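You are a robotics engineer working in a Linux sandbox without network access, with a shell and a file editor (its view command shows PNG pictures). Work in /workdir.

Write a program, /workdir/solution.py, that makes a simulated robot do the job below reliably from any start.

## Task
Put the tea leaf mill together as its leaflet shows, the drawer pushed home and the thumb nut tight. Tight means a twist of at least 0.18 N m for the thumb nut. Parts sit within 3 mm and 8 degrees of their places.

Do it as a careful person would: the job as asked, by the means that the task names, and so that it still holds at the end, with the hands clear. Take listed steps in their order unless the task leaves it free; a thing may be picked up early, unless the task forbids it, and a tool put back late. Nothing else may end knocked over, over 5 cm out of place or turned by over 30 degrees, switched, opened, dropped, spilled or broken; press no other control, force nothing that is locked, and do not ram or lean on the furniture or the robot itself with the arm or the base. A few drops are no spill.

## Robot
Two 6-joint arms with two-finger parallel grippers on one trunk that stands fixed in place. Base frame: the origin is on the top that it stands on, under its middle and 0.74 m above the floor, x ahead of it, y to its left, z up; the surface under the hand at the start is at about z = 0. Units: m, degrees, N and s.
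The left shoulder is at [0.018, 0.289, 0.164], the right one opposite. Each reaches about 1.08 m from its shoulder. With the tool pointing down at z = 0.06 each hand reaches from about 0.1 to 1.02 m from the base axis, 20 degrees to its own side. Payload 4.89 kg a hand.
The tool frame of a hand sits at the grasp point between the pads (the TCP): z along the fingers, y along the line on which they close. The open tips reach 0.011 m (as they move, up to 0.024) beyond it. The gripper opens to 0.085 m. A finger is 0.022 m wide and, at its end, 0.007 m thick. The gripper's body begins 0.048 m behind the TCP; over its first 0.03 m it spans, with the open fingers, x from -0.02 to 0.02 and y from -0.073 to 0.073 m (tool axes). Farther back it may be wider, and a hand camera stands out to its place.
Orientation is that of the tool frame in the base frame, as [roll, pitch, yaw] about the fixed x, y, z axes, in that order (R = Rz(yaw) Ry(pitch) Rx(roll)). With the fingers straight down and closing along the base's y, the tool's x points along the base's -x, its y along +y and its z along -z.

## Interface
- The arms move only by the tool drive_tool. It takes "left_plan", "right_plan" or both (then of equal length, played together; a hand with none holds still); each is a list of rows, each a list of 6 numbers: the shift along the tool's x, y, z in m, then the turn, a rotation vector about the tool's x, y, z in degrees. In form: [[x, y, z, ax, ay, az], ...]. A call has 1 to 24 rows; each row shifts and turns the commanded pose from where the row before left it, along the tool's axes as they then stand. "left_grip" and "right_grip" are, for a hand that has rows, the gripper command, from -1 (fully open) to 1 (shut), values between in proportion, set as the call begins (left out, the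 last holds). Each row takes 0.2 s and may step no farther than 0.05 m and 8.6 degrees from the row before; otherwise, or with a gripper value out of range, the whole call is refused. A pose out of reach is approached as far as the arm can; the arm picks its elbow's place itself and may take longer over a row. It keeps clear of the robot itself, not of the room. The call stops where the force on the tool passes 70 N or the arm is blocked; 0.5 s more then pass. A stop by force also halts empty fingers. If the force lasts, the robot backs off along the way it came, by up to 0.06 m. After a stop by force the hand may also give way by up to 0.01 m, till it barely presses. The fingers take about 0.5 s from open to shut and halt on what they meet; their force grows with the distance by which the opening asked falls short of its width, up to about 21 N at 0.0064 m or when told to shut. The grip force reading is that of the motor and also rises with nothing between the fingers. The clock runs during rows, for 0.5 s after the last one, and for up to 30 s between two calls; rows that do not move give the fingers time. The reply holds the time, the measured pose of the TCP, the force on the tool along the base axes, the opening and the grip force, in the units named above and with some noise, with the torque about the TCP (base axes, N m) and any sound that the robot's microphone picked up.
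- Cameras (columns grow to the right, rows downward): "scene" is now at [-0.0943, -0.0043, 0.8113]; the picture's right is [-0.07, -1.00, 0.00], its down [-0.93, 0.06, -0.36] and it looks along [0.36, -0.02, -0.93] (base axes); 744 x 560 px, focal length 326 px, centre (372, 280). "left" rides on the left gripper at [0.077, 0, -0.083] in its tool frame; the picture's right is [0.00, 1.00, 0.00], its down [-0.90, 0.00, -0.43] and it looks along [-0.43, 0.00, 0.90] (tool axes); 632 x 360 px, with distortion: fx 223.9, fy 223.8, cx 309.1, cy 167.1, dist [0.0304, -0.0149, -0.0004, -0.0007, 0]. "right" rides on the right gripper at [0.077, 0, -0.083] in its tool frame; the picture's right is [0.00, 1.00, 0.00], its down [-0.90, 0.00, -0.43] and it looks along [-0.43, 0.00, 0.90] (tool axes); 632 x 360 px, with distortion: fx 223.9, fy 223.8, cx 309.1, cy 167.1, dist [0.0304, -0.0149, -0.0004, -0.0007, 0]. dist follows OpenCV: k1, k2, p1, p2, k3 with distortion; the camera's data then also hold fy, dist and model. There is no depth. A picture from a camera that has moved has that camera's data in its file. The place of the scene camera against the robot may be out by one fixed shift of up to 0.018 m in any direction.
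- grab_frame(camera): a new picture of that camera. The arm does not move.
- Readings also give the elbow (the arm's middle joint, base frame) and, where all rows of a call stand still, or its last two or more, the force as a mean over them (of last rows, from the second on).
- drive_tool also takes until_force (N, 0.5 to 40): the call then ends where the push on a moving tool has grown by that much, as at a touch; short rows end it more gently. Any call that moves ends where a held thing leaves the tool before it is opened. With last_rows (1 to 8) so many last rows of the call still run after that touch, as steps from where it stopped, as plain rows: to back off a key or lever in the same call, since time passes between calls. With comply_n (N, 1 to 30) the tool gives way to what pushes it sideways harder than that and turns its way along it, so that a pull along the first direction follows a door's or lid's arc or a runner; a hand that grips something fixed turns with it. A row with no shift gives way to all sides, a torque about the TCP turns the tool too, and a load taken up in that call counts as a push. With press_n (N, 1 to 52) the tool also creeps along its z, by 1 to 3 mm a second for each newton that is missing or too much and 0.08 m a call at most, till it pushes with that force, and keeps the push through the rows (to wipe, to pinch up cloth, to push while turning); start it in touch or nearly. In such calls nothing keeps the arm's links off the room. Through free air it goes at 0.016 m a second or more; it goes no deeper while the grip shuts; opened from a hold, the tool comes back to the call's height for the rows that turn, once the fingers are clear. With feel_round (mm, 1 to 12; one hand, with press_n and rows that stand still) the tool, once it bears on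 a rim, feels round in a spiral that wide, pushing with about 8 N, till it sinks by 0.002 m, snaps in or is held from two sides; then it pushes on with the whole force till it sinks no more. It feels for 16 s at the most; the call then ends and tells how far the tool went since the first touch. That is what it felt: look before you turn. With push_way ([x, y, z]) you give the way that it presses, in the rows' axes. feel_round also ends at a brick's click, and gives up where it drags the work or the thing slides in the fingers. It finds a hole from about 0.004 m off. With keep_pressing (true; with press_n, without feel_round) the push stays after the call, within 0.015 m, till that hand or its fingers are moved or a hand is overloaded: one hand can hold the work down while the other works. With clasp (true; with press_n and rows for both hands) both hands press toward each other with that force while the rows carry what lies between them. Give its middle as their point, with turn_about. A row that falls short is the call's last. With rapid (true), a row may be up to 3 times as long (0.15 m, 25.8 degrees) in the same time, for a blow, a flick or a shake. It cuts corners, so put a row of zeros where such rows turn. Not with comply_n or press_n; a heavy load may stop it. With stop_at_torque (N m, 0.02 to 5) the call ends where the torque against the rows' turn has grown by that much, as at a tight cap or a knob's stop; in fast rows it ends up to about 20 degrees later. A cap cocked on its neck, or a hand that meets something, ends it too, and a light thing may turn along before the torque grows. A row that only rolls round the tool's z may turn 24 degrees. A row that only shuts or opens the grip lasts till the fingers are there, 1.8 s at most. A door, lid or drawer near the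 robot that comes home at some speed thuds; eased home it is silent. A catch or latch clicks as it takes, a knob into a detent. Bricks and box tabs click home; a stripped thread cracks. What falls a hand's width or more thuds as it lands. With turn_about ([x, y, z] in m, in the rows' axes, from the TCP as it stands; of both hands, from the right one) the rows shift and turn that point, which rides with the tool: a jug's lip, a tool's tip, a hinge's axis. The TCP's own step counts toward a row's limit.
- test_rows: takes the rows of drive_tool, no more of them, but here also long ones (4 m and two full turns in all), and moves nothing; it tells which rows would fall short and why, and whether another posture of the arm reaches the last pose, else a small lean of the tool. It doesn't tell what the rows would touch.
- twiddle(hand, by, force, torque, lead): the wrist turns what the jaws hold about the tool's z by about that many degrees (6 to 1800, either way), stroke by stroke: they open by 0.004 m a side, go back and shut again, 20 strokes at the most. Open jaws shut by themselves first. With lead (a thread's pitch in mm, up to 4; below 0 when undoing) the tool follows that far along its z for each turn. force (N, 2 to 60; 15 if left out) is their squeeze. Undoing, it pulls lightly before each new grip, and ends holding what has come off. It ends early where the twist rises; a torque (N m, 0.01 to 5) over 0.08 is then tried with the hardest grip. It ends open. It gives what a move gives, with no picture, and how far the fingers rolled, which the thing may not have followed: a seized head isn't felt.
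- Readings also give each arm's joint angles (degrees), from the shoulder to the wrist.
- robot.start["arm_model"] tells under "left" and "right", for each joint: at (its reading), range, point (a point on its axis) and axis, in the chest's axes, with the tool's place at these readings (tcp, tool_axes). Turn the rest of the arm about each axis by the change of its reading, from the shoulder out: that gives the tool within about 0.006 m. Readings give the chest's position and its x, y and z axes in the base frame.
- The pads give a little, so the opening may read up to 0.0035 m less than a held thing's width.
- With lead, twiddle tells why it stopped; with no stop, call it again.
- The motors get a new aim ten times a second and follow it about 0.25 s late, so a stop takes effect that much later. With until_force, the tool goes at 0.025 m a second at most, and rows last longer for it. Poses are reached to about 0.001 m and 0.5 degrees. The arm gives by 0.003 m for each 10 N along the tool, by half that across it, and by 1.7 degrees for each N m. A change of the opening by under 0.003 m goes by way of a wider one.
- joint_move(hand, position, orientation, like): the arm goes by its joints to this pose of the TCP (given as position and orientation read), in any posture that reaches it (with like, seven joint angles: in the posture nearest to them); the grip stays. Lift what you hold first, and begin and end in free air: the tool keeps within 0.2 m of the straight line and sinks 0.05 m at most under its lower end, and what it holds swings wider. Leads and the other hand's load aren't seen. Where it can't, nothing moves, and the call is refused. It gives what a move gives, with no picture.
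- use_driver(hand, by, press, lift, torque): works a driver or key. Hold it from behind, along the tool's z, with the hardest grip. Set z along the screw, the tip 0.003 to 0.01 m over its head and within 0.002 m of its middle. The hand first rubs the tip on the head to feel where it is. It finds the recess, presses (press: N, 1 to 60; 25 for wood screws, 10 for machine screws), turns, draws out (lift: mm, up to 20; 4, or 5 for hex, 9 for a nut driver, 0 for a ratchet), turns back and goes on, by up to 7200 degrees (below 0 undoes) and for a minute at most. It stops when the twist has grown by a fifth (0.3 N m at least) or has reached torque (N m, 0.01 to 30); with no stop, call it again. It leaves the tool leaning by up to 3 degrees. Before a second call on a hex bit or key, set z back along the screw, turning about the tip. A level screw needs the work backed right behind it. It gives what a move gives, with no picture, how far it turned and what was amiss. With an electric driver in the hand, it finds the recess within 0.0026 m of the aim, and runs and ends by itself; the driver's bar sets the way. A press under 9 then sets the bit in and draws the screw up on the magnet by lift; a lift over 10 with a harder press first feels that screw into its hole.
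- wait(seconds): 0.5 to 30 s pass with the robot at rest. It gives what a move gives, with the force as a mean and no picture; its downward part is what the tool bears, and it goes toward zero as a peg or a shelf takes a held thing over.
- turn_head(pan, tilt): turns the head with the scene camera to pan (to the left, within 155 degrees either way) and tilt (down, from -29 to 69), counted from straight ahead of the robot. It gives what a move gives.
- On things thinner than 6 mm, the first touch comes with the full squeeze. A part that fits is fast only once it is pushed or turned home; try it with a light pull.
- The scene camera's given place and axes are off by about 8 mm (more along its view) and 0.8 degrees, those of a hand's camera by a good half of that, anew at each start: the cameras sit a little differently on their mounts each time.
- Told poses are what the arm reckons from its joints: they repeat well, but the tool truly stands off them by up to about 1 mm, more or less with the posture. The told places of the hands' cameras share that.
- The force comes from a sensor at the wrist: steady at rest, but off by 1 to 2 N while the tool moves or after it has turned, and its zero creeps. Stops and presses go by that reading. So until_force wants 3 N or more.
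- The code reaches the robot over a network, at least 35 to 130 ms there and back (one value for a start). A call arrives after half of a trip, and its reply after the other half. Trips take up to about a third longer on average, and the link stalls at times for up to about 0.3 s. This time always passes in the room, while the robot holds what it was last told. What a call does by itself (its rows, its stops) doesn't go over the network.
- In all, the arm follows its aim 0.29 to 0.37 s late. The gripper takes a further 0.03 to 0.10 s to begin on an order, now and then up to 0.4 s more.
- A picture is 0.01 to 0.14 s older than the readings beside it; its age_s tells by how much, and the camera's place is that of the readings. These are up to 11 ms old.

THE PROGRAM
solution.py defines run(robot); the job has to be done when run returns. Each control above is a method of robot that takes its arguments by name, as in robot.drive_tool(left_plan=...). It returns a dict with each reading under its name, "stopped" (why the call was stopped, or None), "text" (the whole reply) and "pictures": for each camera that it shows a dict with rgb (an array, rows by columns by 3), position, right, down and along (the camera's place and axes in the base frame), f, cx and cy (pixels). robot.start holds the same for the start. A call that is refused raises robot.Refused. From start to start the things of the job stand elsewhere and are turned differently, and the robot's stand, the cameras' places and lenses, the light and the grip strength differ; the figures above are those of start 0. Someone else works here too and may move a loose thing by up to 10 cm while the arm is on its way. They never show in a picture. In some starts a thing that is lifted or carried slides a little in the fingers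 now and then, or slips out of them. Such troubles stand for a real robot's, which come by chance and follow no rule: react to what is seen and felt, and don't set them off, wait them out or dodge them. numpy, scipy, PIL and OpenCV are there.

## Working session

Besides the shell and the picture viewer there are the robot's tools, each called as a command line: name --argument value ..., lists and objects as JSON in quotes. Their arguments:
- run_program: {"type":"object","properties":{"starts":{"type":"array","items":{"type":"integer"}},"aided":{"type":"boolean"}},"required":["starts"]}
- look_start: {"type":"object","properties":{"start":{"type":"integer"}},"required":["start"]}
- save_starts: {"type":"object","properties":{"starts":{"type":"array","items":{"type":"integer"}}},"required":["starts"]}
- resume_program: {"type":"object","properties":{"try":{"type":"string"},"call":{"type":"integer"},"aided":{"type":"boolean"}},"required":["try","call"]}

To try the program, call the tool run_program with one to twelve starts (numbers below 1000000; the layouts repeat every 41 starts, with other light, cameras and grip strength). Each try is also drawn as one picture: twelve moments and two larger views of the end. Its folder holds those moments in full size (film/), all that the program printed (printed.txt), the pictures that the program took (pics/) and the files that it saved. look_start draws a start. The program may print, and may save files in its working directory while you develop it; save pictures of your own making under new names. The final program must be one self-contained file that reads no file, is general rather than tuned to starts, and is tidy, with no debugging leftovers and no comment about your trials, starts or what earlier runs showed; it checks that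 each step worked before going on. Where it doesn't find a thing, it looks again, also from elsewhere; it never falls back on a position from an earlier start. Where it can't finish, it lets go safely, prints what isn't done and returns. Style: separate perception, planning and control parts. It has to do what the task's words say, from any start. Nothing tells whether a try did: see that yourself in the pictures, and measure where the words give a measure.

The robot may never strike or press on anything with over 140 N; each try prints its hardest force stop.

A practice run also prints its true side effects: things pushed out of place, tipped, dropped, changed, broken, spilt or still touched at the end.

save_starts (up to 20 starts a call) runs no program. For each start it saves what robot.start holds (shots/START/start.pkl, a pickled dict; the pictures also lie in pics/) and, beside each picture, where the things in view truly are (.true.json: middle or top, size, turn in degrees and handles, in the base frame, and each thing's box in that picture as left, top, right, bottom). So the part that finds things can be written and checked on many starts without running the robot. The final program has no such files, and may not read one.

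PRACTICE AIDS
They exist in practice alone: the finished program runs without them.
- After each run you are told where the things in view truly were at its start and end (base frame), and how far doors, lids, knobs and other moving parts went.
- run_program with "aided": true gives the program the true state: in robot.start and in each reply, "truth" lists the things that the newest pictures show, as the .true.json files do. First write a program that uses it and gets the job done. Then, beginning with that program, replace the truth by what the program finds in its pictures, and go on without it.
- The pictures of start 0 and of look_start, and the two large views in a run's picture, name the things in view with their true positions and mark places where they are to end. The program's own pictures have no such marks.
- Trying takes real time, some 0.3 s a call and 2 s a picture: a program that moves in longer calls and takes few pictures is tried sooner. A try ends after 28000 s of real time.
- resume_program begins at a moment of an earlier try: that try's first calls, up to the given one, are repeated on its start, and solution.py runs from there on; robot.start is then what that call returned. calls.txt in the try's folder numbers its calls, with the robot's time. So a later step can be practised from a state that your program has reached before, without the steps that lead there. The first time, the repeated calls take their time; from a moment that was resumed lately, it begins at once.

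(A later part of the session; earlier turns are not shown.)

```bash
cd /workdir && ls && ls src dev runs && wc -l src/*.py dev/*.py && cat src/a_geometry.py src/b_parts.py
```

```text
dev
m.png
m2.png
m3.png
pics
runs
shots
solution.py
src
start0
tab.py
dev:
build.py
crops.py
edges.json
edges.py
feas.py
fingers.py
fit0.py
fit_mill.py
fit_parts.py
fit_parts2.py
geo.py
kin0.py
mast.py
mill_fit.pkl
mont.py
probe_an.py
rect.py
sol.py
t_kin.py
truth.py
x2.py
x_aid.py
x_common.py
x_e1.py
x_e2.py
x_e3.py
x_probe.py

runs:
002_start1
004_start0
005_start0
006_start0
007_start0
008_start2
009_start17
010_start17
010_start25
010_start32
011_start16
011_start17
012_start16
012_start17
013_start17

src:
a_geometry.py
b_parts.py
d_planning.py
e_control.py
   133 src/a_geometry.py
   137 src/b_parts.py
   507 src/d_planning.py
    92 src/e_control.py
     7 dev/build.py
    17 dev/crops.py
    12 dev/edges.py
    30 dev/feas.py
    21 dev/fingers.py
    74 dev/fit0.py
    15 dev/fit_mill.py
    26 dev/fit_parts.py
    20 dev/fit_parts2.py
    15 dev/geo.py
    13 dev/kin0.py
    22 dev/mast.py
     6 dev/mont.py
    36 dev/probe_an.py
    15 dev/rect.py
   869 dev/sol.py
    17 dev/t_kin.py
    27 dev/truth.py
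    52 dev/x2.py
    43 dev/x_aid.py
    34 dev/x_common.py
    42 dev/x_e1.py
    26 dev/x_e2.py
    25 dev/x_e3.py
    28 dev/x_probe.py
  2361 total
import itertools
from dataclasses import dataclass, field, replace
from functools import cached_property

import cv2
import numpy as np
from scipy.spatial.transform import Rotation

# =============================================================================
# Geometry: frames and shapes
# =============================================================================

UP = np.array([0.0, 0.0, 1.0])


def unit(v):
    return v / np.maximum(np.linalg.norm(v, axis=-1, keepdims=True), 1e-12)


def wrap(degrees):
    return (degrees + 180.0) % 360.0 - 180.0


def heading(degrees):
    """The level unit vector at this azimuth."""
    a = np.radians(degrees)
    return np.stack([np.cos(a), np.sin(a), np.zeros_like(a)], axis=-1)


def azimuth(v):
    return np.degrees(np.arctan2(v[..., 1], v[..., 0]))


class Frame:
    """A rigid transform: a position and axes (the columns of R)."""

    def __init__(self, p=(0.0, 0.0, 0.0), R=None):
        self.p = np.array(p, float)
        self.R = np.eye(3) if R is None else np.array(R, float)

    @staticmethod
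    def upright(x, y, z=0.0, yaw=0.0):
        return Frame((x, y, z), Rotation.from_euler("z", yaw, degrees=True).as_matrix())

    @staticmethod
    def twist(v):
        """From a shift (m) and a rotation vector (rad)."""
        return Frame(v[:3], cv2.Rodrigues(np.array(v[3:], float))[0])

    def __mul__(self, other):
        return Frame(self.p + self.R @ other.p, self.R @ other.R)

    def __call__(self, points):
        return np.asarray(points) @ self.R.T + self.p

    def local(self, points):
        return (np.asarray(points) - self.p) @ self.R

    def inverse(self):
        return Frame(-self.p @ self.R, self.R.T)

    @property
    def yaw(self):
        return float(azimuth(self.R[:, 0]))

    @property
    def lean(self):
        return float(np.degrees(np.arccos(np.clip(self.R[2, 2], -1.0, 1.0))))


class Shape:
    """A closed triangle mesh with a material on each face."""

    CREASE = np.cos(np.radians(35.0))

    def __init__(self, vertices, faces, materials):
        self.vertices = np.array(vertices, float)
        self.faces = np.array(faces, int)
        self.materials = np.array(materials)
        a, b, c = self.vertices[self.faces].transpose(1, 0, 2)
        cross = np.cross(b - a, c - a)
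        self.areas = np.linalg.norm(cross, axis=1) / 2
        self.normals = unit(cross)
        owner = {(f[i], f[(i + 1) % 3]): n for n, f in enumerate(self.faces.tolist()) for i in range(3)}
        edges = np.array([(i, j, n, owner[j, i]) for (i, j), n in owner.items() if i < j])
        bend = np.sum(self.normals[edges[:, 2]] * self.normals[edges[:, 3]], axis=1)
        edges, bend = edges[bend < 0.99999], bend[bend < 0.99999]
        self.edge_ends, self.edge_faces = edges[:, :2], edges[:, 2:]
        self.creased = bend < self.CREASE

    def __add__(self, other):
        return Shape(np.vstack([self.vertices, other.vertices]),
                     np.vstack([self.faces, other.faces + len(self.vertices)]),
                     np.concatenate([self.materials, other.materials]))

    def at(self, frame):
        return Shape(frame(self.vertices), self.faces, self.materials)


def sweep(loops, material, hollow):
    """Joins loops of equal length: up the outside, then (if hollow) down the inside."""
    loops = np.array(loops, float)
    count, n = loops.shape[:2]
    faces = []
    for k in range(count if hollow else count - 1):
        low, high = k * n, (k + 1) % count * n
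        for i in range(n):
            j = (i + 1) % n
            faces += [(low + i, low + j, high + j), (low + i, high + j, high + i)]
    if not hollow:
        top = (count - 1) * n
        for i in range(1, n - 1):
            faces += [(0, i + 1, i), (top, top + i, top + i + 1)]
    return Shape(loops.reshape(-1, 3) / 1000, faces, [material] * len(faces))


def lathe(material, profile, hollow=True, sides=32):
    """A body of revolution from (radius, height) pairs in mm."""
    rim = heading(np.arange(sides) * 360.0 / sides)
    return sweep([rim * r + UP * z for r, z in profile], material, hollow)


def rectangle(x0, x1, y0, y1, z):
    return [(x0, y0, z), (x1, y0, z), (x1, y1, z), (x0, y1, z)]


def block(material, x0, x1, y0, y1, z0, z1):
    """A box with these bounds in mm."""
    return sweep([rectangle(x0, x1, y0, y1, z0), rectangle(x0, x1, y0, y1, z1)], material, False)


def square(half, z):
    return rectangle(-half, half, -half, half, z)


# =============================================================================
# The things of the job (lengths of shapes in mm, all others in m)
# =============================================================================


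@dataclass(frozen=True)
class Hold:
    """A way to take an upright part between the pads."""

    point: tuple  # in the part's frame: what the pads meet on, and the lowest that they may reach
    width: float
    tilts: tuple  # of the tool, the best first
    yaws: tuple = ()  # of the tool against the part; none where any will do


@dataclass(frozen=True, eq=False)
class Thing:
    """Its frame lies in its foot, with z up as it stands in the finished mill."""

    name: str
    shape: Shape
    round: bool = False
    seat: tuple = ()  # its place in the mill's frame
    holds: tuple = ()  # to fit it
    spare_holds: tuple = ()  # only to fetch it from an awkward place

    @cached_property
    def bounds(self):
        return self.shape.vertices.min(axis=0), self.shape.vertices.max(axis=0)

    @property
    def height(self):
        return float(self.bounds[1][2])

    @property
    def middle(self):
        return (self.bounds[0] + self.bounds[1]) / 2

    @cached_property
    def radius(self):
        return float(np.linalg.norm((self.shape.vertices - self.middle)[:, :2], axis=1).max())


FACING_FRONT = Rotation.from_euler("x", 90, degrees=True).as_matrix()
ANY_TILT = (0, -32, -50)

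# The drawer's slot opens toward the mill's -y; the crank is to point along its +x.
MILL = Thing(
    "mill base",
    block("iron", -65.5, 65.5, -65.5, 65.5, 0, 11.5)
    + block("walnut", -52.6, -29.1, -52.6, 52.6, 11.5, 50.8)
    + block("walnut", 29.1, 52.6, -52.6, 52.6, 11.5, 50.8)
    + block("walnut", -29.1, 29.1, 30, 52.5, 11.5, 50.8)
    + block("walnut", -55.1, 55.1, -55.1, 55.1, 50.8, 75)
    + lathe("brass", [(32.9, 75), (32.9, 81.4), (25.5, 81.4), (25.5, 75)], sides=48)
    + lathe("steel", [(5.1, 75), (5.1, 148)], hollow=False, sides=16)
    + block("steel", -3.7, 3.7, -3.7, 3.7, 148, 158)
    + lathe("steel", [(2.8, 158), (2.8, 170)], hollow=False, sides=16),
    holds=(Hold((0, 0, 0.112), 0.010, (0,)),))
SPINDLE_TIP = 0.170

DRAWER = Thing(
    "powder drawer",
    sweep([rectangle(-28, 28, -40, 40, 0), rectangle(-28, 28, -40, 40, 34),
           rectangle(-24, 24, -36, 36, 34), rectangle(-24, 24, -36, 36, 4)], "beech", False)
    + lathe("brass", [(3.5, 40), (3.5, 49), (7, 51), (7, 61)], False, 16).at(Frame((0, 0, 0.017), FACING_FRONT)),
    seat=(0, -0.010, 0.014),
    holds=(Hold((0, -0.025, 0.008), 0.056, (-32, -42), (-90,)), Hold((0, -0.027, 0.008), 0.056, (0,), (90,))),
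    spare_holds=(*(Hold((0, y, 0.008), 0.056, ANY_TILT, (-90, 90)) for y in (-0.02, 0, 0.02)),
                 *(Hold((0, y, 0.014), 0.004, (0, -20), (0, 180)) for y in (-0.038, 0.038)),
                 *(Hold((x, 0, 0.014), 0.004, (0, -32), (-90, 90)) for x in (-0.026, 0.026))))
CONE = Thing(
    "burr cone",
    lathe("ceramic", [(16, 0), (16, 9), (10, 26), (5.5, 26), (5.5, 0)]),
    round=True, seat=(0, 0, 0.075),
    holds=(Hold((0, 0, 0.002), 0.032, (-32, -42)),),
    spare_holds=(Hold((0, 0, 0.002), 0.032, ANY_TILT),))
RING = Thing(
    "burr ring",
    lathe("iron", [(24, 0), (24, 20), (19.5, 20), (19.5, 0)]),
    round=True, seat=(0, 0, 0.075),
    holds=(Hold((0, 0, 0.008), 0.048, (-32, -42)),),
    spare_holds=(Hold((0, 0, 0.004), 0.048, ANY_TILT),))
HOPPER = Thing(
    "copper hopper",
    lathe("copper", [(27, 0), (27, 19), (29, 46), (29, 50), (27, 50), (25.5, 19), (25.5, 0)]),
    round=True, seat=(0, 0, 0.081),
    holds=(Hold((0, 0, 0.025), 0.058, (-32, 0)),),
    spare_holds=(Hold((0, 0, 0.025), 0.058, ANY_TILT),))
LID = Thing(
    "hopper lid",
    lathe("iron", [(24, 0), (24, 5.5), (29, 5.5), (29, 9.5), (11, 12), (11, 22.8), (5.3, 22.8), (5.3, 0)]),
    round=True, seat=(0, 0, 0.125),
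    holds=(Hold((0, 0, 0.014), 0.023, (0, -32)),),
    spare_holds=(Hold((0, 0, 0.014), 0.023, ANY_TILT),))
CRANK = Thing(
    "mill crank",
    sweep([square(10, 0), square(10, 10.6), square(4.1, 10.6), square(4.1, 0)], "steel", True)
    + block("steel", 10, 76, -5.9, 5.9, 1, 5.3)
    + lathe("walnut", [(7.6, 6.2), (10.5, 15.5), (10.5, 30), (7.5, 35)], False, 16).at(Frame((0.072, 0, 0))),
    seat=(0, 0, 0.147),
    holds=(Hold((0, 0, 0.002), 0.020, (0,), (0, 180)), Hold((0, 0, 0.002), 0.020, (-25,), (180,))),
    spare_holds=(Hold((0, 0, 0.002), 0.020, ANY_TILT, (180,)), Hold((0.072, 0, 0.014), 0.021, ANY_TILT)))
NUT = Thing(
    "thumb nut",
    lathe("brass", [(7, 0), (7, 4), (13.4, 4), (13.4, 15), (2.9, 15), (2.9, 0)]),
    round=True, seat=(0, 0, 0.158),
    holds=(Hold((0, 0, 0.005), 0.028, (0,)),),
    spare_holds=(Hold((0, 0, 0.003), 0.028, ANY_TILT),))

STEPS = (DRAWER, CONE, RING, HOPPER, LID, CRANK, NUT)  # in the leaflet's order

# The leaflet leans back from its foot line: x points behind it, y along the line.
LEAFLET_HALF_WIDTH, LEAFLET_TOP, LEAFLET_LEAN, LEAFLET_DEPTH = 0.21, 0.265, 0.134, 0.193
LEAFLET = Thing("leaflet", sweep([rectangle(0, 193, -210, 210, 0), rectangle(133, 135, -210, 210, 265)], "paper", False))

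FULL_OPENING = 0.085


def tip_reach(opening):
    """How far the finger tips reach beyond the TCP."""
    return float(np.interp(opening, [0.0, 0.018, 0.030, 0.042, 0.055, 0.068, 0.085],
                           [0.0240, 0.0242, 0.0235, 0.0222, 0.0200, 0.0166, 0.0109]))


@dataclass
class World:
    """What is known of the room. Places are frames in the robot's base frame."""

    wall: float = 0.52  # y of the wall along the table's left edge
    places: dict = field(default_factory=dict)  # thing: where it stands or lies by itself
    fitted: list = field(default_factory=list)

    def seat(self, part):
        return self.places[MILL] * Frame(part.seat)
```

```bash
cd /workdir && cat src/d_planning.py
```

```text
# =============================================================================
# Planning
#
# A hand's state is [x, y, z, yaw, tilt]: the TCP, and the tool turned from
# straight down. The camera is on the side opposite to the yaw, and a positive
# tilt lowers it. The yaw is not wrapped, so it tells how the wrist is wound.
# =============================================================================


SIDES = ("right", "left")  # the right hand first: the wall hems the left one in
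OTHER = {"left": "right", "right": "left"}


def tool_axes(states):
    """The tool's axes, as columns, for an array of states."""
    ahead, side = heading(states[..., 3]), heading(states[..., 3] + 90)
    tilt = np.radians(states[..., 4:5])
    return np.stack([-ahead * np.cos(tilt) - UP * np.sin(tilt), side,
                     ahead * np.sin(tilt) - UP * np.cos(tilt)], axis=-1)


def tool_frame(state):
    return Frame(state[:3], tool_axes(np.asarray(state, float)))


def shifted(state, shift):
    return np.asarray(state, float) + np.r_[shift, 0.0, 0.0]


def between(a, b, step=0.012, turn=4.0):
    """States on the straight way from a to b, both included."""
    count = max(np.linalg.norm(b[:3] - a[:3]) / step, np.linalg.norm(b[3:] - a[3:]) / turn)
    return np.linspace(a, b, int(np.ceil(count)) + 1)


def segment_distance(points, a, b):
    along = np.sum((points - a) * (b - a), axis=-1, keepdims=True) / np.sum((b - a) ** 2, axis=-1, keepdims=True)
    return np.linalg.norm(points - a - np.clip(along, 0, 1) * (b - a), axis=-1)


def box_distance(points, low, high):
    out = np.maximum(np.asarray(low) - points, points - np.asarray(high))
    return np.linalg.norm(np.maximum(out, 0), axis=-1) + np.minimum(out.max(axis=-1), 0)


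def leaflet_distance(points):
    x, y, z = np.moveaxis(points, -1, 0)
    front = unit(np.array([-LEAFLET_TOP, LEAFLET_LEAN]))
    back = unit(np.array([LEAFLET_TOP, LEAFLET_DEPTH - LEAFLET_LEAN]))
    profile = np.max([front[0] * x + front[1] * z, back[0] * (x - LEAFLET_DEPTH) + back[1] * z,
                      z - LEAFLET_TOP], axis=0)
    beside = np.abs(y) - LEAFLET_HALF_WIDTH
    return np.hypot(np.maximum(profile, 0), np.maximum(beside, 0)) + np.minimum(np.maximum(profile, beside), 0)


def thing_distance(thing, points):
    """From points in a thing's frame to a simple hull of it."""
    if thing is LEAFLET:
        return leaflet_distance(points) - 0.007
    if thing is MILL:
        return np.min([box_distance(points, (-0.066, -0.066, 0), (0.066, 0.066, 0.012)),
                       box_distance(points, (-0.055, -0.055, 0), (0.055, 0.055, 0.078)),
                       segment_distance(points, UP * 0.08, UP * (SPINDLE_TIP - 0.004)) - 0.005], axis=0)
    if thing.round:
        rim = np.hypot(points[..., 0], points[..., 1])
        return box_distance(np.stack([rim, points[..., 2]], axis=-1), (-1, 0), (thing.radius, thing.height))
    return box_distance(points, *thing.bounds)


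def hand_balls(opening):
    """Balls [x, y, z, radius] that cover the fingers, the gripper and its camera, in the tool frame."""
    tip, half = tip_reach(opening), opening / 2
    balls = [(0, 0, z, 0.041) for z in (-0.105, -0.14, -0.175, -0.21)]
    balls += [(-0.038, 0, -0.1, 0.022), (0.055, 0, -0.105, 0.02), (0.084, 0, -0.097, 0.028)]
    for s in (-1, 1):
        balls += [(x, s * (half + 0.0035), tip - z, 0.005) for x in (-0.007, 0.007) for z in (0.005, 0.014)]
        balls += [(0, s * (half + 0.006), tip - 0.028, 0.013), (0, s * (half + 0.008), tip - 0.048, 0.018),
                  (0, s * (0.04 + 0.18 * opening), -0.062, 0.02), (0, s * 0.02, -0.07, 0.022)]
    return np.array(balls)


def load_balls(part, in_tool):
    """Balls that cover a held part, in the tool frame."""
    low, high = part.bounds
    if part.round:
        radius = min(part.radius, part.height / 2)
        ring = heading(np.arange(0, 360, 45)) * (part.radius - radius) + part.middle
        return np.c_[in_tool(ring), np.full(len(ring), radius * 1.15)]
    radius = (high - low).min() / 2
    grid = itertools.product(*(np.linspace(a + radius, b - radius, int(np.ceil((b - a) / radius / 1.5 - 0.3)))
                               for a, b in zip(low, high)))
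    centres = in_tool(list(grid))
    return np.c_[centres, np.full(len(centres), radius * 1.15)]


class Linkage:
    """One arm's links, in the elbow-up posture that it starts in."""

    def __init__(self, model, chest):
        self.base, shoulder, _, elbow, wrist, knuckle, _ = np.array(model["point"]) + chest
        tcp, pointing = np.array(model["tcp"]) + chest, np.array(model["tool_axes"])[2]
        inward = unit(shoulder - self.base)
        self.side = np.sign(self.base[1])
        self.upper_offset, self.fore_offset, self.tool_offset = (np.array([shoulder, elbow, knuckle]) - self.base) @ inward
        self.upper = np.linalg.norm(np.cross(elbow - shoulder, inward))
        self.fore = np.linalg.norm(wrist - elbow)
        self.tool = (tcp - knuckle) @ pointing
        self.link = np.linalg.norm(tcp - self.tool * pointing - knuckle)
        self.limits = np.delete(model["range"], 2, axis=0)

    def solve(self, states):
        """The joints' slack (degrees; below 0 out of reach) and the links, as (end, end, radius) by name."""
        axes = tool_axes(states)
        pointing = axes[..., 2]
        corner = states[:, :3] - self.tool * pointing
        out = corner - self.base
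        span = np.maximum(np.hypot(out[:, 0], out[:, 1]), 1e-6)
        swing = azimuth(out) + self.side * np.degrees(np.arcsin(np.minimum(self.tool_offset / span, 1)))
        ahead, inward = heading(swing), heading(swing - 90 * self.side)
        link = unit(np.cross(inward, pointing)) * self.side
        knuckle = corner - self.link * link
        reach, rise = np.sum((knuckle - self.base) * ahead, axis=1), knuckle[:, 2] - self.base[2]
        far = np.hypot(reach, rise)
        bend = np.arccos(np.clip((far**2 - self.upper**2 - self.fore**2) / (2 * self.upper * self.fore), -1, 1))
        lean = np.arctan2(reach, rise) - np.arctan2(self.fore * np.sin(bend), self.upper + self.fore * np.cos(bend))
        nod = lean + bend + np.arctan2(link[:, 2], np.sum(link * ahead, axis=1))
        splay = np.degrees(np.arccos(np.clip(np.sum(inward * pointing, axis=1), -1, 1)))
        roll = np.degrees(np.arctan2(np.sum(link * axes[..., 1], axis=1), np.sum(link * -axes[..., 0], axis=1)))
        roll = states[:, 3] - swing + wrap(-roll - states[:, 3] + swing)
        joints = np.c_[-self.side * swing, np.degrees(np.c_[lean, bend, nod]), splay, self.side * roll]
        slack = np.minimum(joints - self.limits[:, 0], self.limits[:, 1] - joints).min(axis=1)
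        slack = np.min([slack, np.degrees(bend) - 8, 58 - np.abs(splay - 90),
                        (span - self.tool_offset - 0.025) * 1000], axis=0)
        shoulder = self.base + self.upper_offset * inward
        elbow = shoulder + self.upper * (ahead * np.sin(lean)[:, None] + UP * np.cos(lean)[:, None])
        step = (self.upper_offset - self.fore_offset) * inward
        wrist = knuckle - (self.tool_offset - self.fore_offset) * inward
        base = np.broadcast_to(self.base, shoulder.shape)
        links = {"base": (base * (1, 1, 0), base + 0.02 * UP, 0.063),
                 "shoulder": (base + 0.038 * inward, shoulder + 0.02 * inward, 0.06),
                 "upper arm": (shoulder, elbow, 0.051),
                 "elbow": (elbow + 0.01 * inward, elbow - step + 0.012 * inward, 0.057),
                 "forearm": (elbow - step, wrist, 0.04),
                 "wrist": (wrist - 0.02 * inward, knuckle, 0.041),
                 "knuckle": (knuckle - 0.01 * link, corner + 0.01 * link, 0.041),
                 "hand": (corner - 0.02 * pointing, corner + 0.13 * pointing, 0.041)}
        return slack, links

    def swing(self, state):
        """The azimuth of the arm's plane, which is the yaw with the wrist at its middle."""
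        out = state[:3] - self.tool * tool_axes(state)[:, 2] - self.base
        lead = np.degrees(np.arcsin(min(self.tool_offset / max(np.hypot(*out[:2]), 1e-6), 1)))
        return azimuth(out) + self.side * lead

    def unwound(self, state):
        """The same pose, with the yaw at which the wrist is within half a turn of its middle."""
        state = np.array(state, float)
        swing = self.swing(state)
        state[3] = swing + wrap(state[3] - swing)
        return state


MAST = [(np.array(a), np.array(b), radius) for a, b, radius in (
    ((0.0, 0, 0.0), (0.0, 0, 0.035), 0.056),
    ((0.035, 0, 0.08), (-0.1, 0, 0.085), 0.037),
    ((-0.01, 0, 0.1), (-0.13, 0, 0.8), 0.018),
    ((-0.11, -0.05, 0.84), (-0.11, 0.05, 0.84), 0.08))]


def arm_capsules(linkage, state):
    """An arm with its hand, as (end, end, radius)."""
    hand = tool_frame(state)
    return [(a[0], b[0], radius) for a, b, radius in linkage.solve(state[None])[1].values()] + [
        (*hand([(0, -0.04, -0.05), (0, 0.04, -0.05)]), 0.04),
        (*hand([(0, -0.04, -0.01), (0, 0.04, -0.01)]), 0.025),
        (*hand([(0, 0, -0.1), (0.084, 0, -0.097)]), 0.03)]


class Space:
    """The room for one hand's moves, with the other arm standing still.

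    Gaps are what is left beyond the margins, so any gap of 0 or more will do.
    """

    HAND_MARGIN, LINK_MARGIN = 0.032, 0.042  # from the arms, as the robot itself keeps them
    ROOM_MARGIN = 0.012
    CRUISE_MARGIN, CLOSE_MARGIN = 0.02, 0.003
    CRUISE_FLOOR = 0.06  # over all loose parts, wherever they are

    def __init__(self, world, linkage, opening, load=None, other_arm=()):
        self.world, self.linkage, self.other_arm = world, linkage, other_arm
        self.balls = hand_balls(opening)
        self.bare = len(self.balls)
        if load is not None:
            self.balls = np.vstack([self.balls, load_balls(*load)])

    def gaps(self, states, close=False, touching=()):
        """The gap at each state; close work may go low, and among the things it is touching."""
        states = np.atleast_2d(states)
        slack, links = self.linkage.solve(states)
        hand = states[:, None, :3] + np.einsum("nij,bj->nbi", tool_axes(states), self.balls[:, :3])
        points, radii = [hand], [self.balls[:, 3]]
        for name, count in (("hand", 2), ("knuckle", 4), ("wrist", 4), ("forearm", 10),
                            ("elbow", 4), ("upper arm", 10), ("shoulder", 4)):
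            a, b, radius = links[name]
            points.append(np.linspace(a, b, count, axis=1))
            radii.append(np.full(count, radius))
        points, radii = np.concatenate(points, axis=1), np.concatenate(radii)
        held, outer = len(self.balls), len(self.balls) + 6
        apart = np.full(len(radii), self.LINK_MARGIN)
        apart[:held], apart[self.bare:held] = self.HAND_MARGIN, self.CLOSE_MARGIN

        def least(distances, margins):
            return (distances - (radii + margins)[:distances.shape[1]]).min(axis=1)

        gaps = [(slack - 3) / 300, least(self.world.wall - points[..., 1], self.ROOM_MARGIN)]
        gaps += [least(segment_distance(points, a, b) - radius, self.ROOM_MARGIN) for a, b, radius in MAST]
        gaps += [least(segment_distance(points, a, b) - radius, apart) for a, b, radius in self.other_arm]
        for name, count in (("base", outer), ("shoulder", outer), ("upper arm", outer), ("forearm", self.bare)):
            a, b, radius = links[name]
            gaps.append(least(segment_distance(points[:, :count], a[:, None], b[:, None]) - radius, apart))
        gaps.append(least(hand[:, :7, 2], 0.008) if close else least(hand[..., 2], self.CRUISE_FLOOR))
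        places = {**self.world.places, **{part: self.world.seat(part) for part in self.world.fitted}}
        for thing, place in places.items():
            if thing not in touching and (close or thing not in STEPS or place.p[2] > 0.03):
                reach = points if thing in (MILL, LEAFLET) else hand
                gaps.append(least(thing_distance(thing, place.local(reach)),
                                  self.CLOSE_MARGIN if close else self.CRUISE_MARGIN))
        return np.min(gaps, axis=0)

    def route(self, start, goal, tries=250):
        """The corners of a clear way from start to goal, or None."""
        bar = min(0.0, self.gaps([start, goal]).min()) - 0.001

        def clear(a, b):
            return self.gaps(between(a, b)).min() >= bar

        def length(a, b):
            return max(np.linalg.norm(b[:3] - a[:3]), np.linalg.norm(b[3:] - a[3:]) / 300)

        if clear(start, goal):
            return [goal]
        for height in (max(start[2], goal[2]), 0.25, 0.29, 0.35):
            way = [start, *(np.r_[s[:2], max(s[2], height), s[3:]] for s in (start, goal)), goal]
            if all(clear(a, b) for a, b in zip(way, way[1:])):
                return self._shorten(way, clear)
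        random = np.random.default_rng(0)
        trees = ([[start]], [[goal]])
        for attempt in range(tries):
            near = (start, goal)[attempt % 2] + random.normal(0, (0.08, 0.08, 0.05, 25, 8), (12, 5))
            far = random.uniform((0.1, -0.5, 0.12, min(start[3], goal[3]) - 40, 0),
                                 (0.55, 0.5, 0.42, max(start[3], goal[3]) + 40, 0), (12, 5))
            samples = near if attempt % 3 else far
            for sample in samples[self.gaps(samples) >= bar][:1]:
                joined = []
                for tree in trees:
                    nearest = sorted(tree, key=lambda way: length(way[-1], sample))[:3]
                    way = next((way for way in nearest if clear(way[-1], sample)), None)
                    if way is not None:
                        tree.append(way + [sample])
                        joined.append(way)
                if len(joined) == 2:
                    return self._shorten(joined[0] + [sample] + joined[1][::-1], clear)
        return None

    @staticmethod
    def _shorten(way, clear):
        corners, at = [], 0
        while at < len(way) - 1:
            at = next((k for k in range(len(way) - 1, at + 1, -1) if clear(way[at], way[k])), at + 1)
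            corners.append(way[at])
        return corners


CAMERA_IN_TOOL = np.array([0.077, 0.0, -0.083])
CLEAR_SIGHT = unit(np.array([-0.2, 0.0, 1.0]))  # from the camera, well clear of the fingers
ALL_YAWS = np.arange(0, 360, 15.0)


def viewing_state(target, yaw, tilt, distance):
    axes = tool_axes(np.array([0, 0, 0, yaw, tilt], float))
    return np.r_[target - axes @ (CAMERA_IN_TOOL + distance * CLEAR_SIGHT), yaw, tilt]


def holding_state(hold, place, yaw, tilt):
    """The state that puts the pads on the hold. Tilted pads meet it near their lowest corner."""
    across, _, pointing = tool_axes(np.array([0, 0, 0, yaw, tilt], float)).T
    tip = place(hold.point) - 0.0066 * np.clip(tilt / 30, -1, 1) * across * (1, 1, 0) + 0.011 * abs(across[2]) * UP
    return np.r_[tip - tip_reach(hold.width) * pointing, yaw, tilt]


def placing_state(in_tool, goal, yaw=None):
    """The state that stands a held thing upright at the goal; a round one may have any yaw."""
    up = in_tool.R[:, 2]
    tilt = np.degrees(np.arctan2(-up[0], -up[2]))
    if yaw is None:
        yaw = goal.yaw - (tool_frame([0, 0, 0, 0, tilt]) * in_tool).yaw
    return np.r_[goal.p - tool_frame([0, 0, 0, yaw, tilt])(in_tool.p), yaw, tilt]


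def backed_off(state, distance):
    return shifted(state, -distance * tool_axes(state)[:, 2])


def gape(hold):
    """The opening with which the fingers go round a hold."""
    return min(hold.width + 0.024, FULL_OPENING)


@dataclass
class Choice:
    """A way for one hand (states, the first of them reached through free air), and a rest for the other."""

    side: str
    way: np.ndarray
    rest: np.ndarray
    score: float


@dataclass
class Grasp:
    """How a thing is to be taken up and, unless it is then to be fitted, where it is to go."""

    hold: Hold
    choice: Choice
    in_tool: Frame
    spot: Frame = None


class Planner:
    """Chooses among ways for the hands."""

    ENOUGH = 0.015  # a gap beyond this is no better
    DRAWER_OUT, DRAWER_RELEASE = -0.105, -0.080  # along the mill's y: the drawer before its slot; the TCP as it lets go

    def __init__(self, world, linkages, states):
        self.world, self.linkages = world, linkages
        self.states = states  # tells a hand's present state

    def imagining(self, moved):
        """A planner for the world with some things elsewhere, or (at None) taken away."""
        places = {**self.world.places, **moved}
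        places = {thing: place for thing, place in places.items() if place is not None}
        return Planner(replace(self.world, places=places), self.linkages, self.states)

    def space(self, side, opening, load=None, rest=None):
        other = OTHER[side]
        rest = self.states(other) if rest is None else rest
        return Space(self.world, self.linkages[side], opening, load, arm_capsules(self.linkages[other], rest))

    def rests(self, side):
        """States in which an idle arm may wait, swung to all sides."""
        linkage = self.linkages[side]
        options = []
        for swing in linkage.side * np.array([0, 15, 30, 45, 65, 90, 125, -30, -60, -85]):
            foot = linkage.base * (1, 1, 0) + linkage.tool_offset * heading(swing - 90 * linkage.side)
            options.append([[*(foot + reach * heading(swing) + z * UP), swing, 0] for reach, z in
                            ((0.62, 0.45), (0.48, 0.5), (0.34, 0.45), (0.34, 0.62), (0.26, 0.7))])
        options = np.array(options)
        clear = Space(self.world, linkage, FULL_OPENING).gaps(options.reshape(-1, 5)).reshape(len(options), -1) >= 0
        clear &= (options[..., 0] > -0.25) & (options[..., 0] < 0.72) & (options[..., 1] > -0.8)
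        return [states[fine.argmax()] for states, fine in zip(options, clear) if fine.any()]

    def choose(self, side, ways, opening, load=None, close=True, touching=(), costs=0.0):
        """The clearest of the ways, less its cost, or None where none is clear."""
        linkage, other = self.linkages[side], OTHER[side]
        ways = np.array(ways, float)
        for way in ways:
            way[:, 3] += linkage.unwound(way[0])[3] - way[0, 3]
        costs = costs + 1e-5 * np.abs(ways[:, 0, 3] - self.states(side)[3])

        def scores(space, among):
            gaps = space.gaps(ways[among].reshape(-1, 5), close, touching).reshape(len(among), -1).min(axis=1)
            return np.where(gaps >= 0, np.minimum(gaps, self.ENOUGH) - costs[among], -np.inf)

        among = np.arange(len(ways))
        alone = scores(Space(self.world, linkage, opening, load), among)
        if alone.max() == -np.inf:
            return None
        best, bar = None, -np.inf
        for count, rest in enumerate([self.states(other), *self.rests(other)]):
            bother = 0.006 + 0.0002 * count if count else 0.0
            among = among[alone[among] - bother > bar]
            if not len(among):
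                break
            together = scores(self.space(side, opening, load, rest), among) - bother
            if together.max() > bar:
                bar = together.max()
                best = Choice(side, ways[among[together.argmax()]], rest, bar)
        return best

    def view(self, side, target, yaw, tilt, distance, opening=FULL_OPENING, load=None):
        """A state from which the camera sees the target, as near to this yaw and tilt as may be."""
        turns = list(itertools.product(np.arange(-180, 180, 20), (0, -15, 15), (0, 0.05)))
        ways = [[viewing_state(target, yaw + turn, tilt + lean, distance + back)] for turn, lean, back in turns]
        costs = np.abs(turns) @ (2e-4, 4e-4, 0.1)
        return self.choose(side, ways, opening, load, close=False, costs=costs)

    def grasps(self, side, thing, holds):
        """Clear grasps of a thing where it stands, the best liked first."""
        place = self.world.places[thing]
        for hold in holds:
            for tilt, yaws in itertools.product(hold.tilts, [[place.yaw + yaw] for yaw in hold.yaws] or [ALL_YAWS]):
                grips = [holding_state(hold, place, yaw, tilt) for yaw in yaws]
                ways = [[backed_off(grip, back) for back in (0.1, 0.05, 0.025, 0)] for grip in grips]
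                choice = self.choose(side, ways, gape(hold), touching=(thing,))
                if choice:
                    yield Grasp(hold, choice, tool_frame(choice.way[-1]).inverse() * place)

    def fitting(self, side, part, width, in_tool):
        """The way that brings a held part to its seat."""
        if part is DRAWER:
            mill = self.world.places[MILL]
            out = placing_state(in_tool, mill * Frame((0, self.DRAWER_OUT, part.seat[2] + 0.0015)))
            inside = shifted(out, mill.R[:, 1] * (self.DRAWER_RELEASE - mill.local(out[:3])[1]))
            ways = [[shifted(out, UP * 0.1), shifted(out, UP * 0.05), out, inside]]
        else:
            seat, rise = self.world.seat(part), SPINDLE_TIP + 0.025 - part.seat[2]
            seated = [placing_state(in_tool, seat, yaw) for yaw in (ALL_YAWS if part.round else [None])]
            ways = [[shifted(state, UP * rise), shifted(state, UP * rise / 2), state] for state in seated]
            if part is NUT:
                swing = self.linkages[side].swing(seated[0])
                ways = [[*way, *(np.r_[way[-1][:3], swing + turn, 0] for turn in range(-150, 151, 30))]
                        for way in [[shifted(state, UP * rise), state]
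                                    for state in [placing_state(in_tool, seat, swing)]]]
        return self.choose(side, ways, min(width + 0.016, FULL_OPENING), (part, in_tool),
                           touching=(MILL, part, *self.world.fitted))

    def setting_down(self, side, part, width, in_tool, spot):
        down = [placing_state(in_tool, spot, yaw) for yaw in (ALL_YAWS if part.round else [None])]
        ways = [[shifted(state, UP * 0.08), shifted(state, UP * 0.04), state] for state in down]
        return self.choose(side, ways, min(width + 0.016, FULL_OPENING), (part, in_tool), touching=(part,))

    def direct(self, part):
        """A grasp from which the part can be fitted, or None."""
        for side in SIDES:
            for grasp in self.grasps(side, part, part.holds):
                if self.fitting(side, part, grasp.hold.width, grasp.in_tool):
                    return grasp
        return None

    def fittable(self, part):
        """Whether there is room at the mill to fit the part, wherever it comes from."""
        for side, hold in itertools.product(SIDES, part.holds):
            for tilt, yaw in itertools.product(hold.tilts, hold.yaws or (0,)):
                if self.fitting(side, part, hold.width, tool_frame(holding_state(hold, Frame(), yaw, tilt)).inverse()):
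                    return True
        return False

    def free_spots(self, part):
        """Places on the table with room round them, those near the part and the middle first."""
        spots = np.array(list(itertools.product(np.arange(0.16, 0.5, 0.035), np.arange(-0.35, 0.36, 0.035), [0.01])))
        room = [thing_distance(thing, place.local(spots)) for thing, place in self.world.places.items()
                if thing is not part]
        room += [np.linalg.norm((spots - linkage.base)[:, :2], axis=1) - 0.22 for linkage in self.linkages.values()]
        spots = spots[np.min(room, axis=0) > part.radius + 0.035] * (1, 1, 0)
        far = np.linalg.norm(spots - self.world.places[part].p, axis=1) + 0.7 * np.linalg.norm(spots - (0.3, 0, 0), axis=1)
        return spots[np.argsort(far)]

    def relay(self, part):
        """A grasp that takes the part from an awkward place to one from which it can be fitted, or None."""
        yaw = self.world.places[part].yaw
        grasps = [grasp for side in SIDES for grasp in itertools.islice(self.grasps(side, part, part.spare_holds), 3)]
        grasps.sort(key=lambda grasp: (grasp.choice.side != SIDES[0]) * 0.01 - min(grasp.choice.score, 0.008))
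        for point in self.free_spots(part)[:25] if grasps else ():
            for turn in (0,) if part.round else (0, 45, -45, 90, -90, 135, -135, 180):
                spot = Frame.upright(*point, yaw + turn) * Frame(-part.middle * (1, 1, 0))
                grasp = next((grasp for grasp in grasps if self.setting_down(
                    grasp.choice.side, part, grasp.hold.width, grasp.in_tool, spot)), None)
                again = grasp and self.imagining({part: spot}).direct(part)
                if again and again.choice.score > 0.004:
                    return replace(grasp, spot=spot)
        return None

    def mill_move(self, parts):
        """The way that turns the mill by its spindle, and shifts it a little if need be, till these parts can be fitted."""
        mill, hold = self.world.places[MILL], MILL.holds[0]
        shifts = [np.zeros(3), *(heading(np.arange(0, 360, 45)) * 0.035)]
        moves = sorted(itertools.product((0, 25, -25, 50, -50, 80, -80, 110, -110, 145, -145, 180, -180), shifts),
                       key=lambda move: abs(move[0]) + 2000 * np.linalg.norm(move[1]))
        for turn, shift in moves[1:]:
            steps = np.linspace(0, 1, 3 + abs(turn) // 12)
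            places = [Frame.upright(*(mill.p + shift * k), mill.yaw + turn * k) for k in steps]
            there = self.imagining({MILL: places[-1]})
            if not self._mill_passes(places) or not all(there.fittable(part) for part in parts):
                continue
            ways = []
            for yaw in ALL_YAWS:
                grips = [holding_state(hold, place, yaw + turn * k, 0) for place, k in zip(places, steps)]
                ways.append([shifted(grips[0], UP * 0.08), *grips, shifted(grips[-1], UP * 0.08)])
            for side in SIDES:
                choice = self.choose(side, ways, gape(hold), touching=(MILL, *self.world.fitted))
                if choice:
                    return choice
        return None

    def _mill_passes(self, places):
        corners = np.array(square(0.066, 0.012))
        outline = np.concatenate([np.linspace(a, b, 12) for a, b in zip(corners, np.roll(corners, 1, axis=0))])
        points = np.array([place(outline) for place in places])
        gaps = [thing_distance(thing, place.local(points)) for thing, place in self.world.places.items()
                if thing is not MILL]
        gaps += [segment_distance(points, a, b) - radius for a, b, radius in MAST]
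        gaps = np.min(gaps, axis=(0, 2))
        return gaps.min() >= min(0.008, gaps[0] - 0.001)
```

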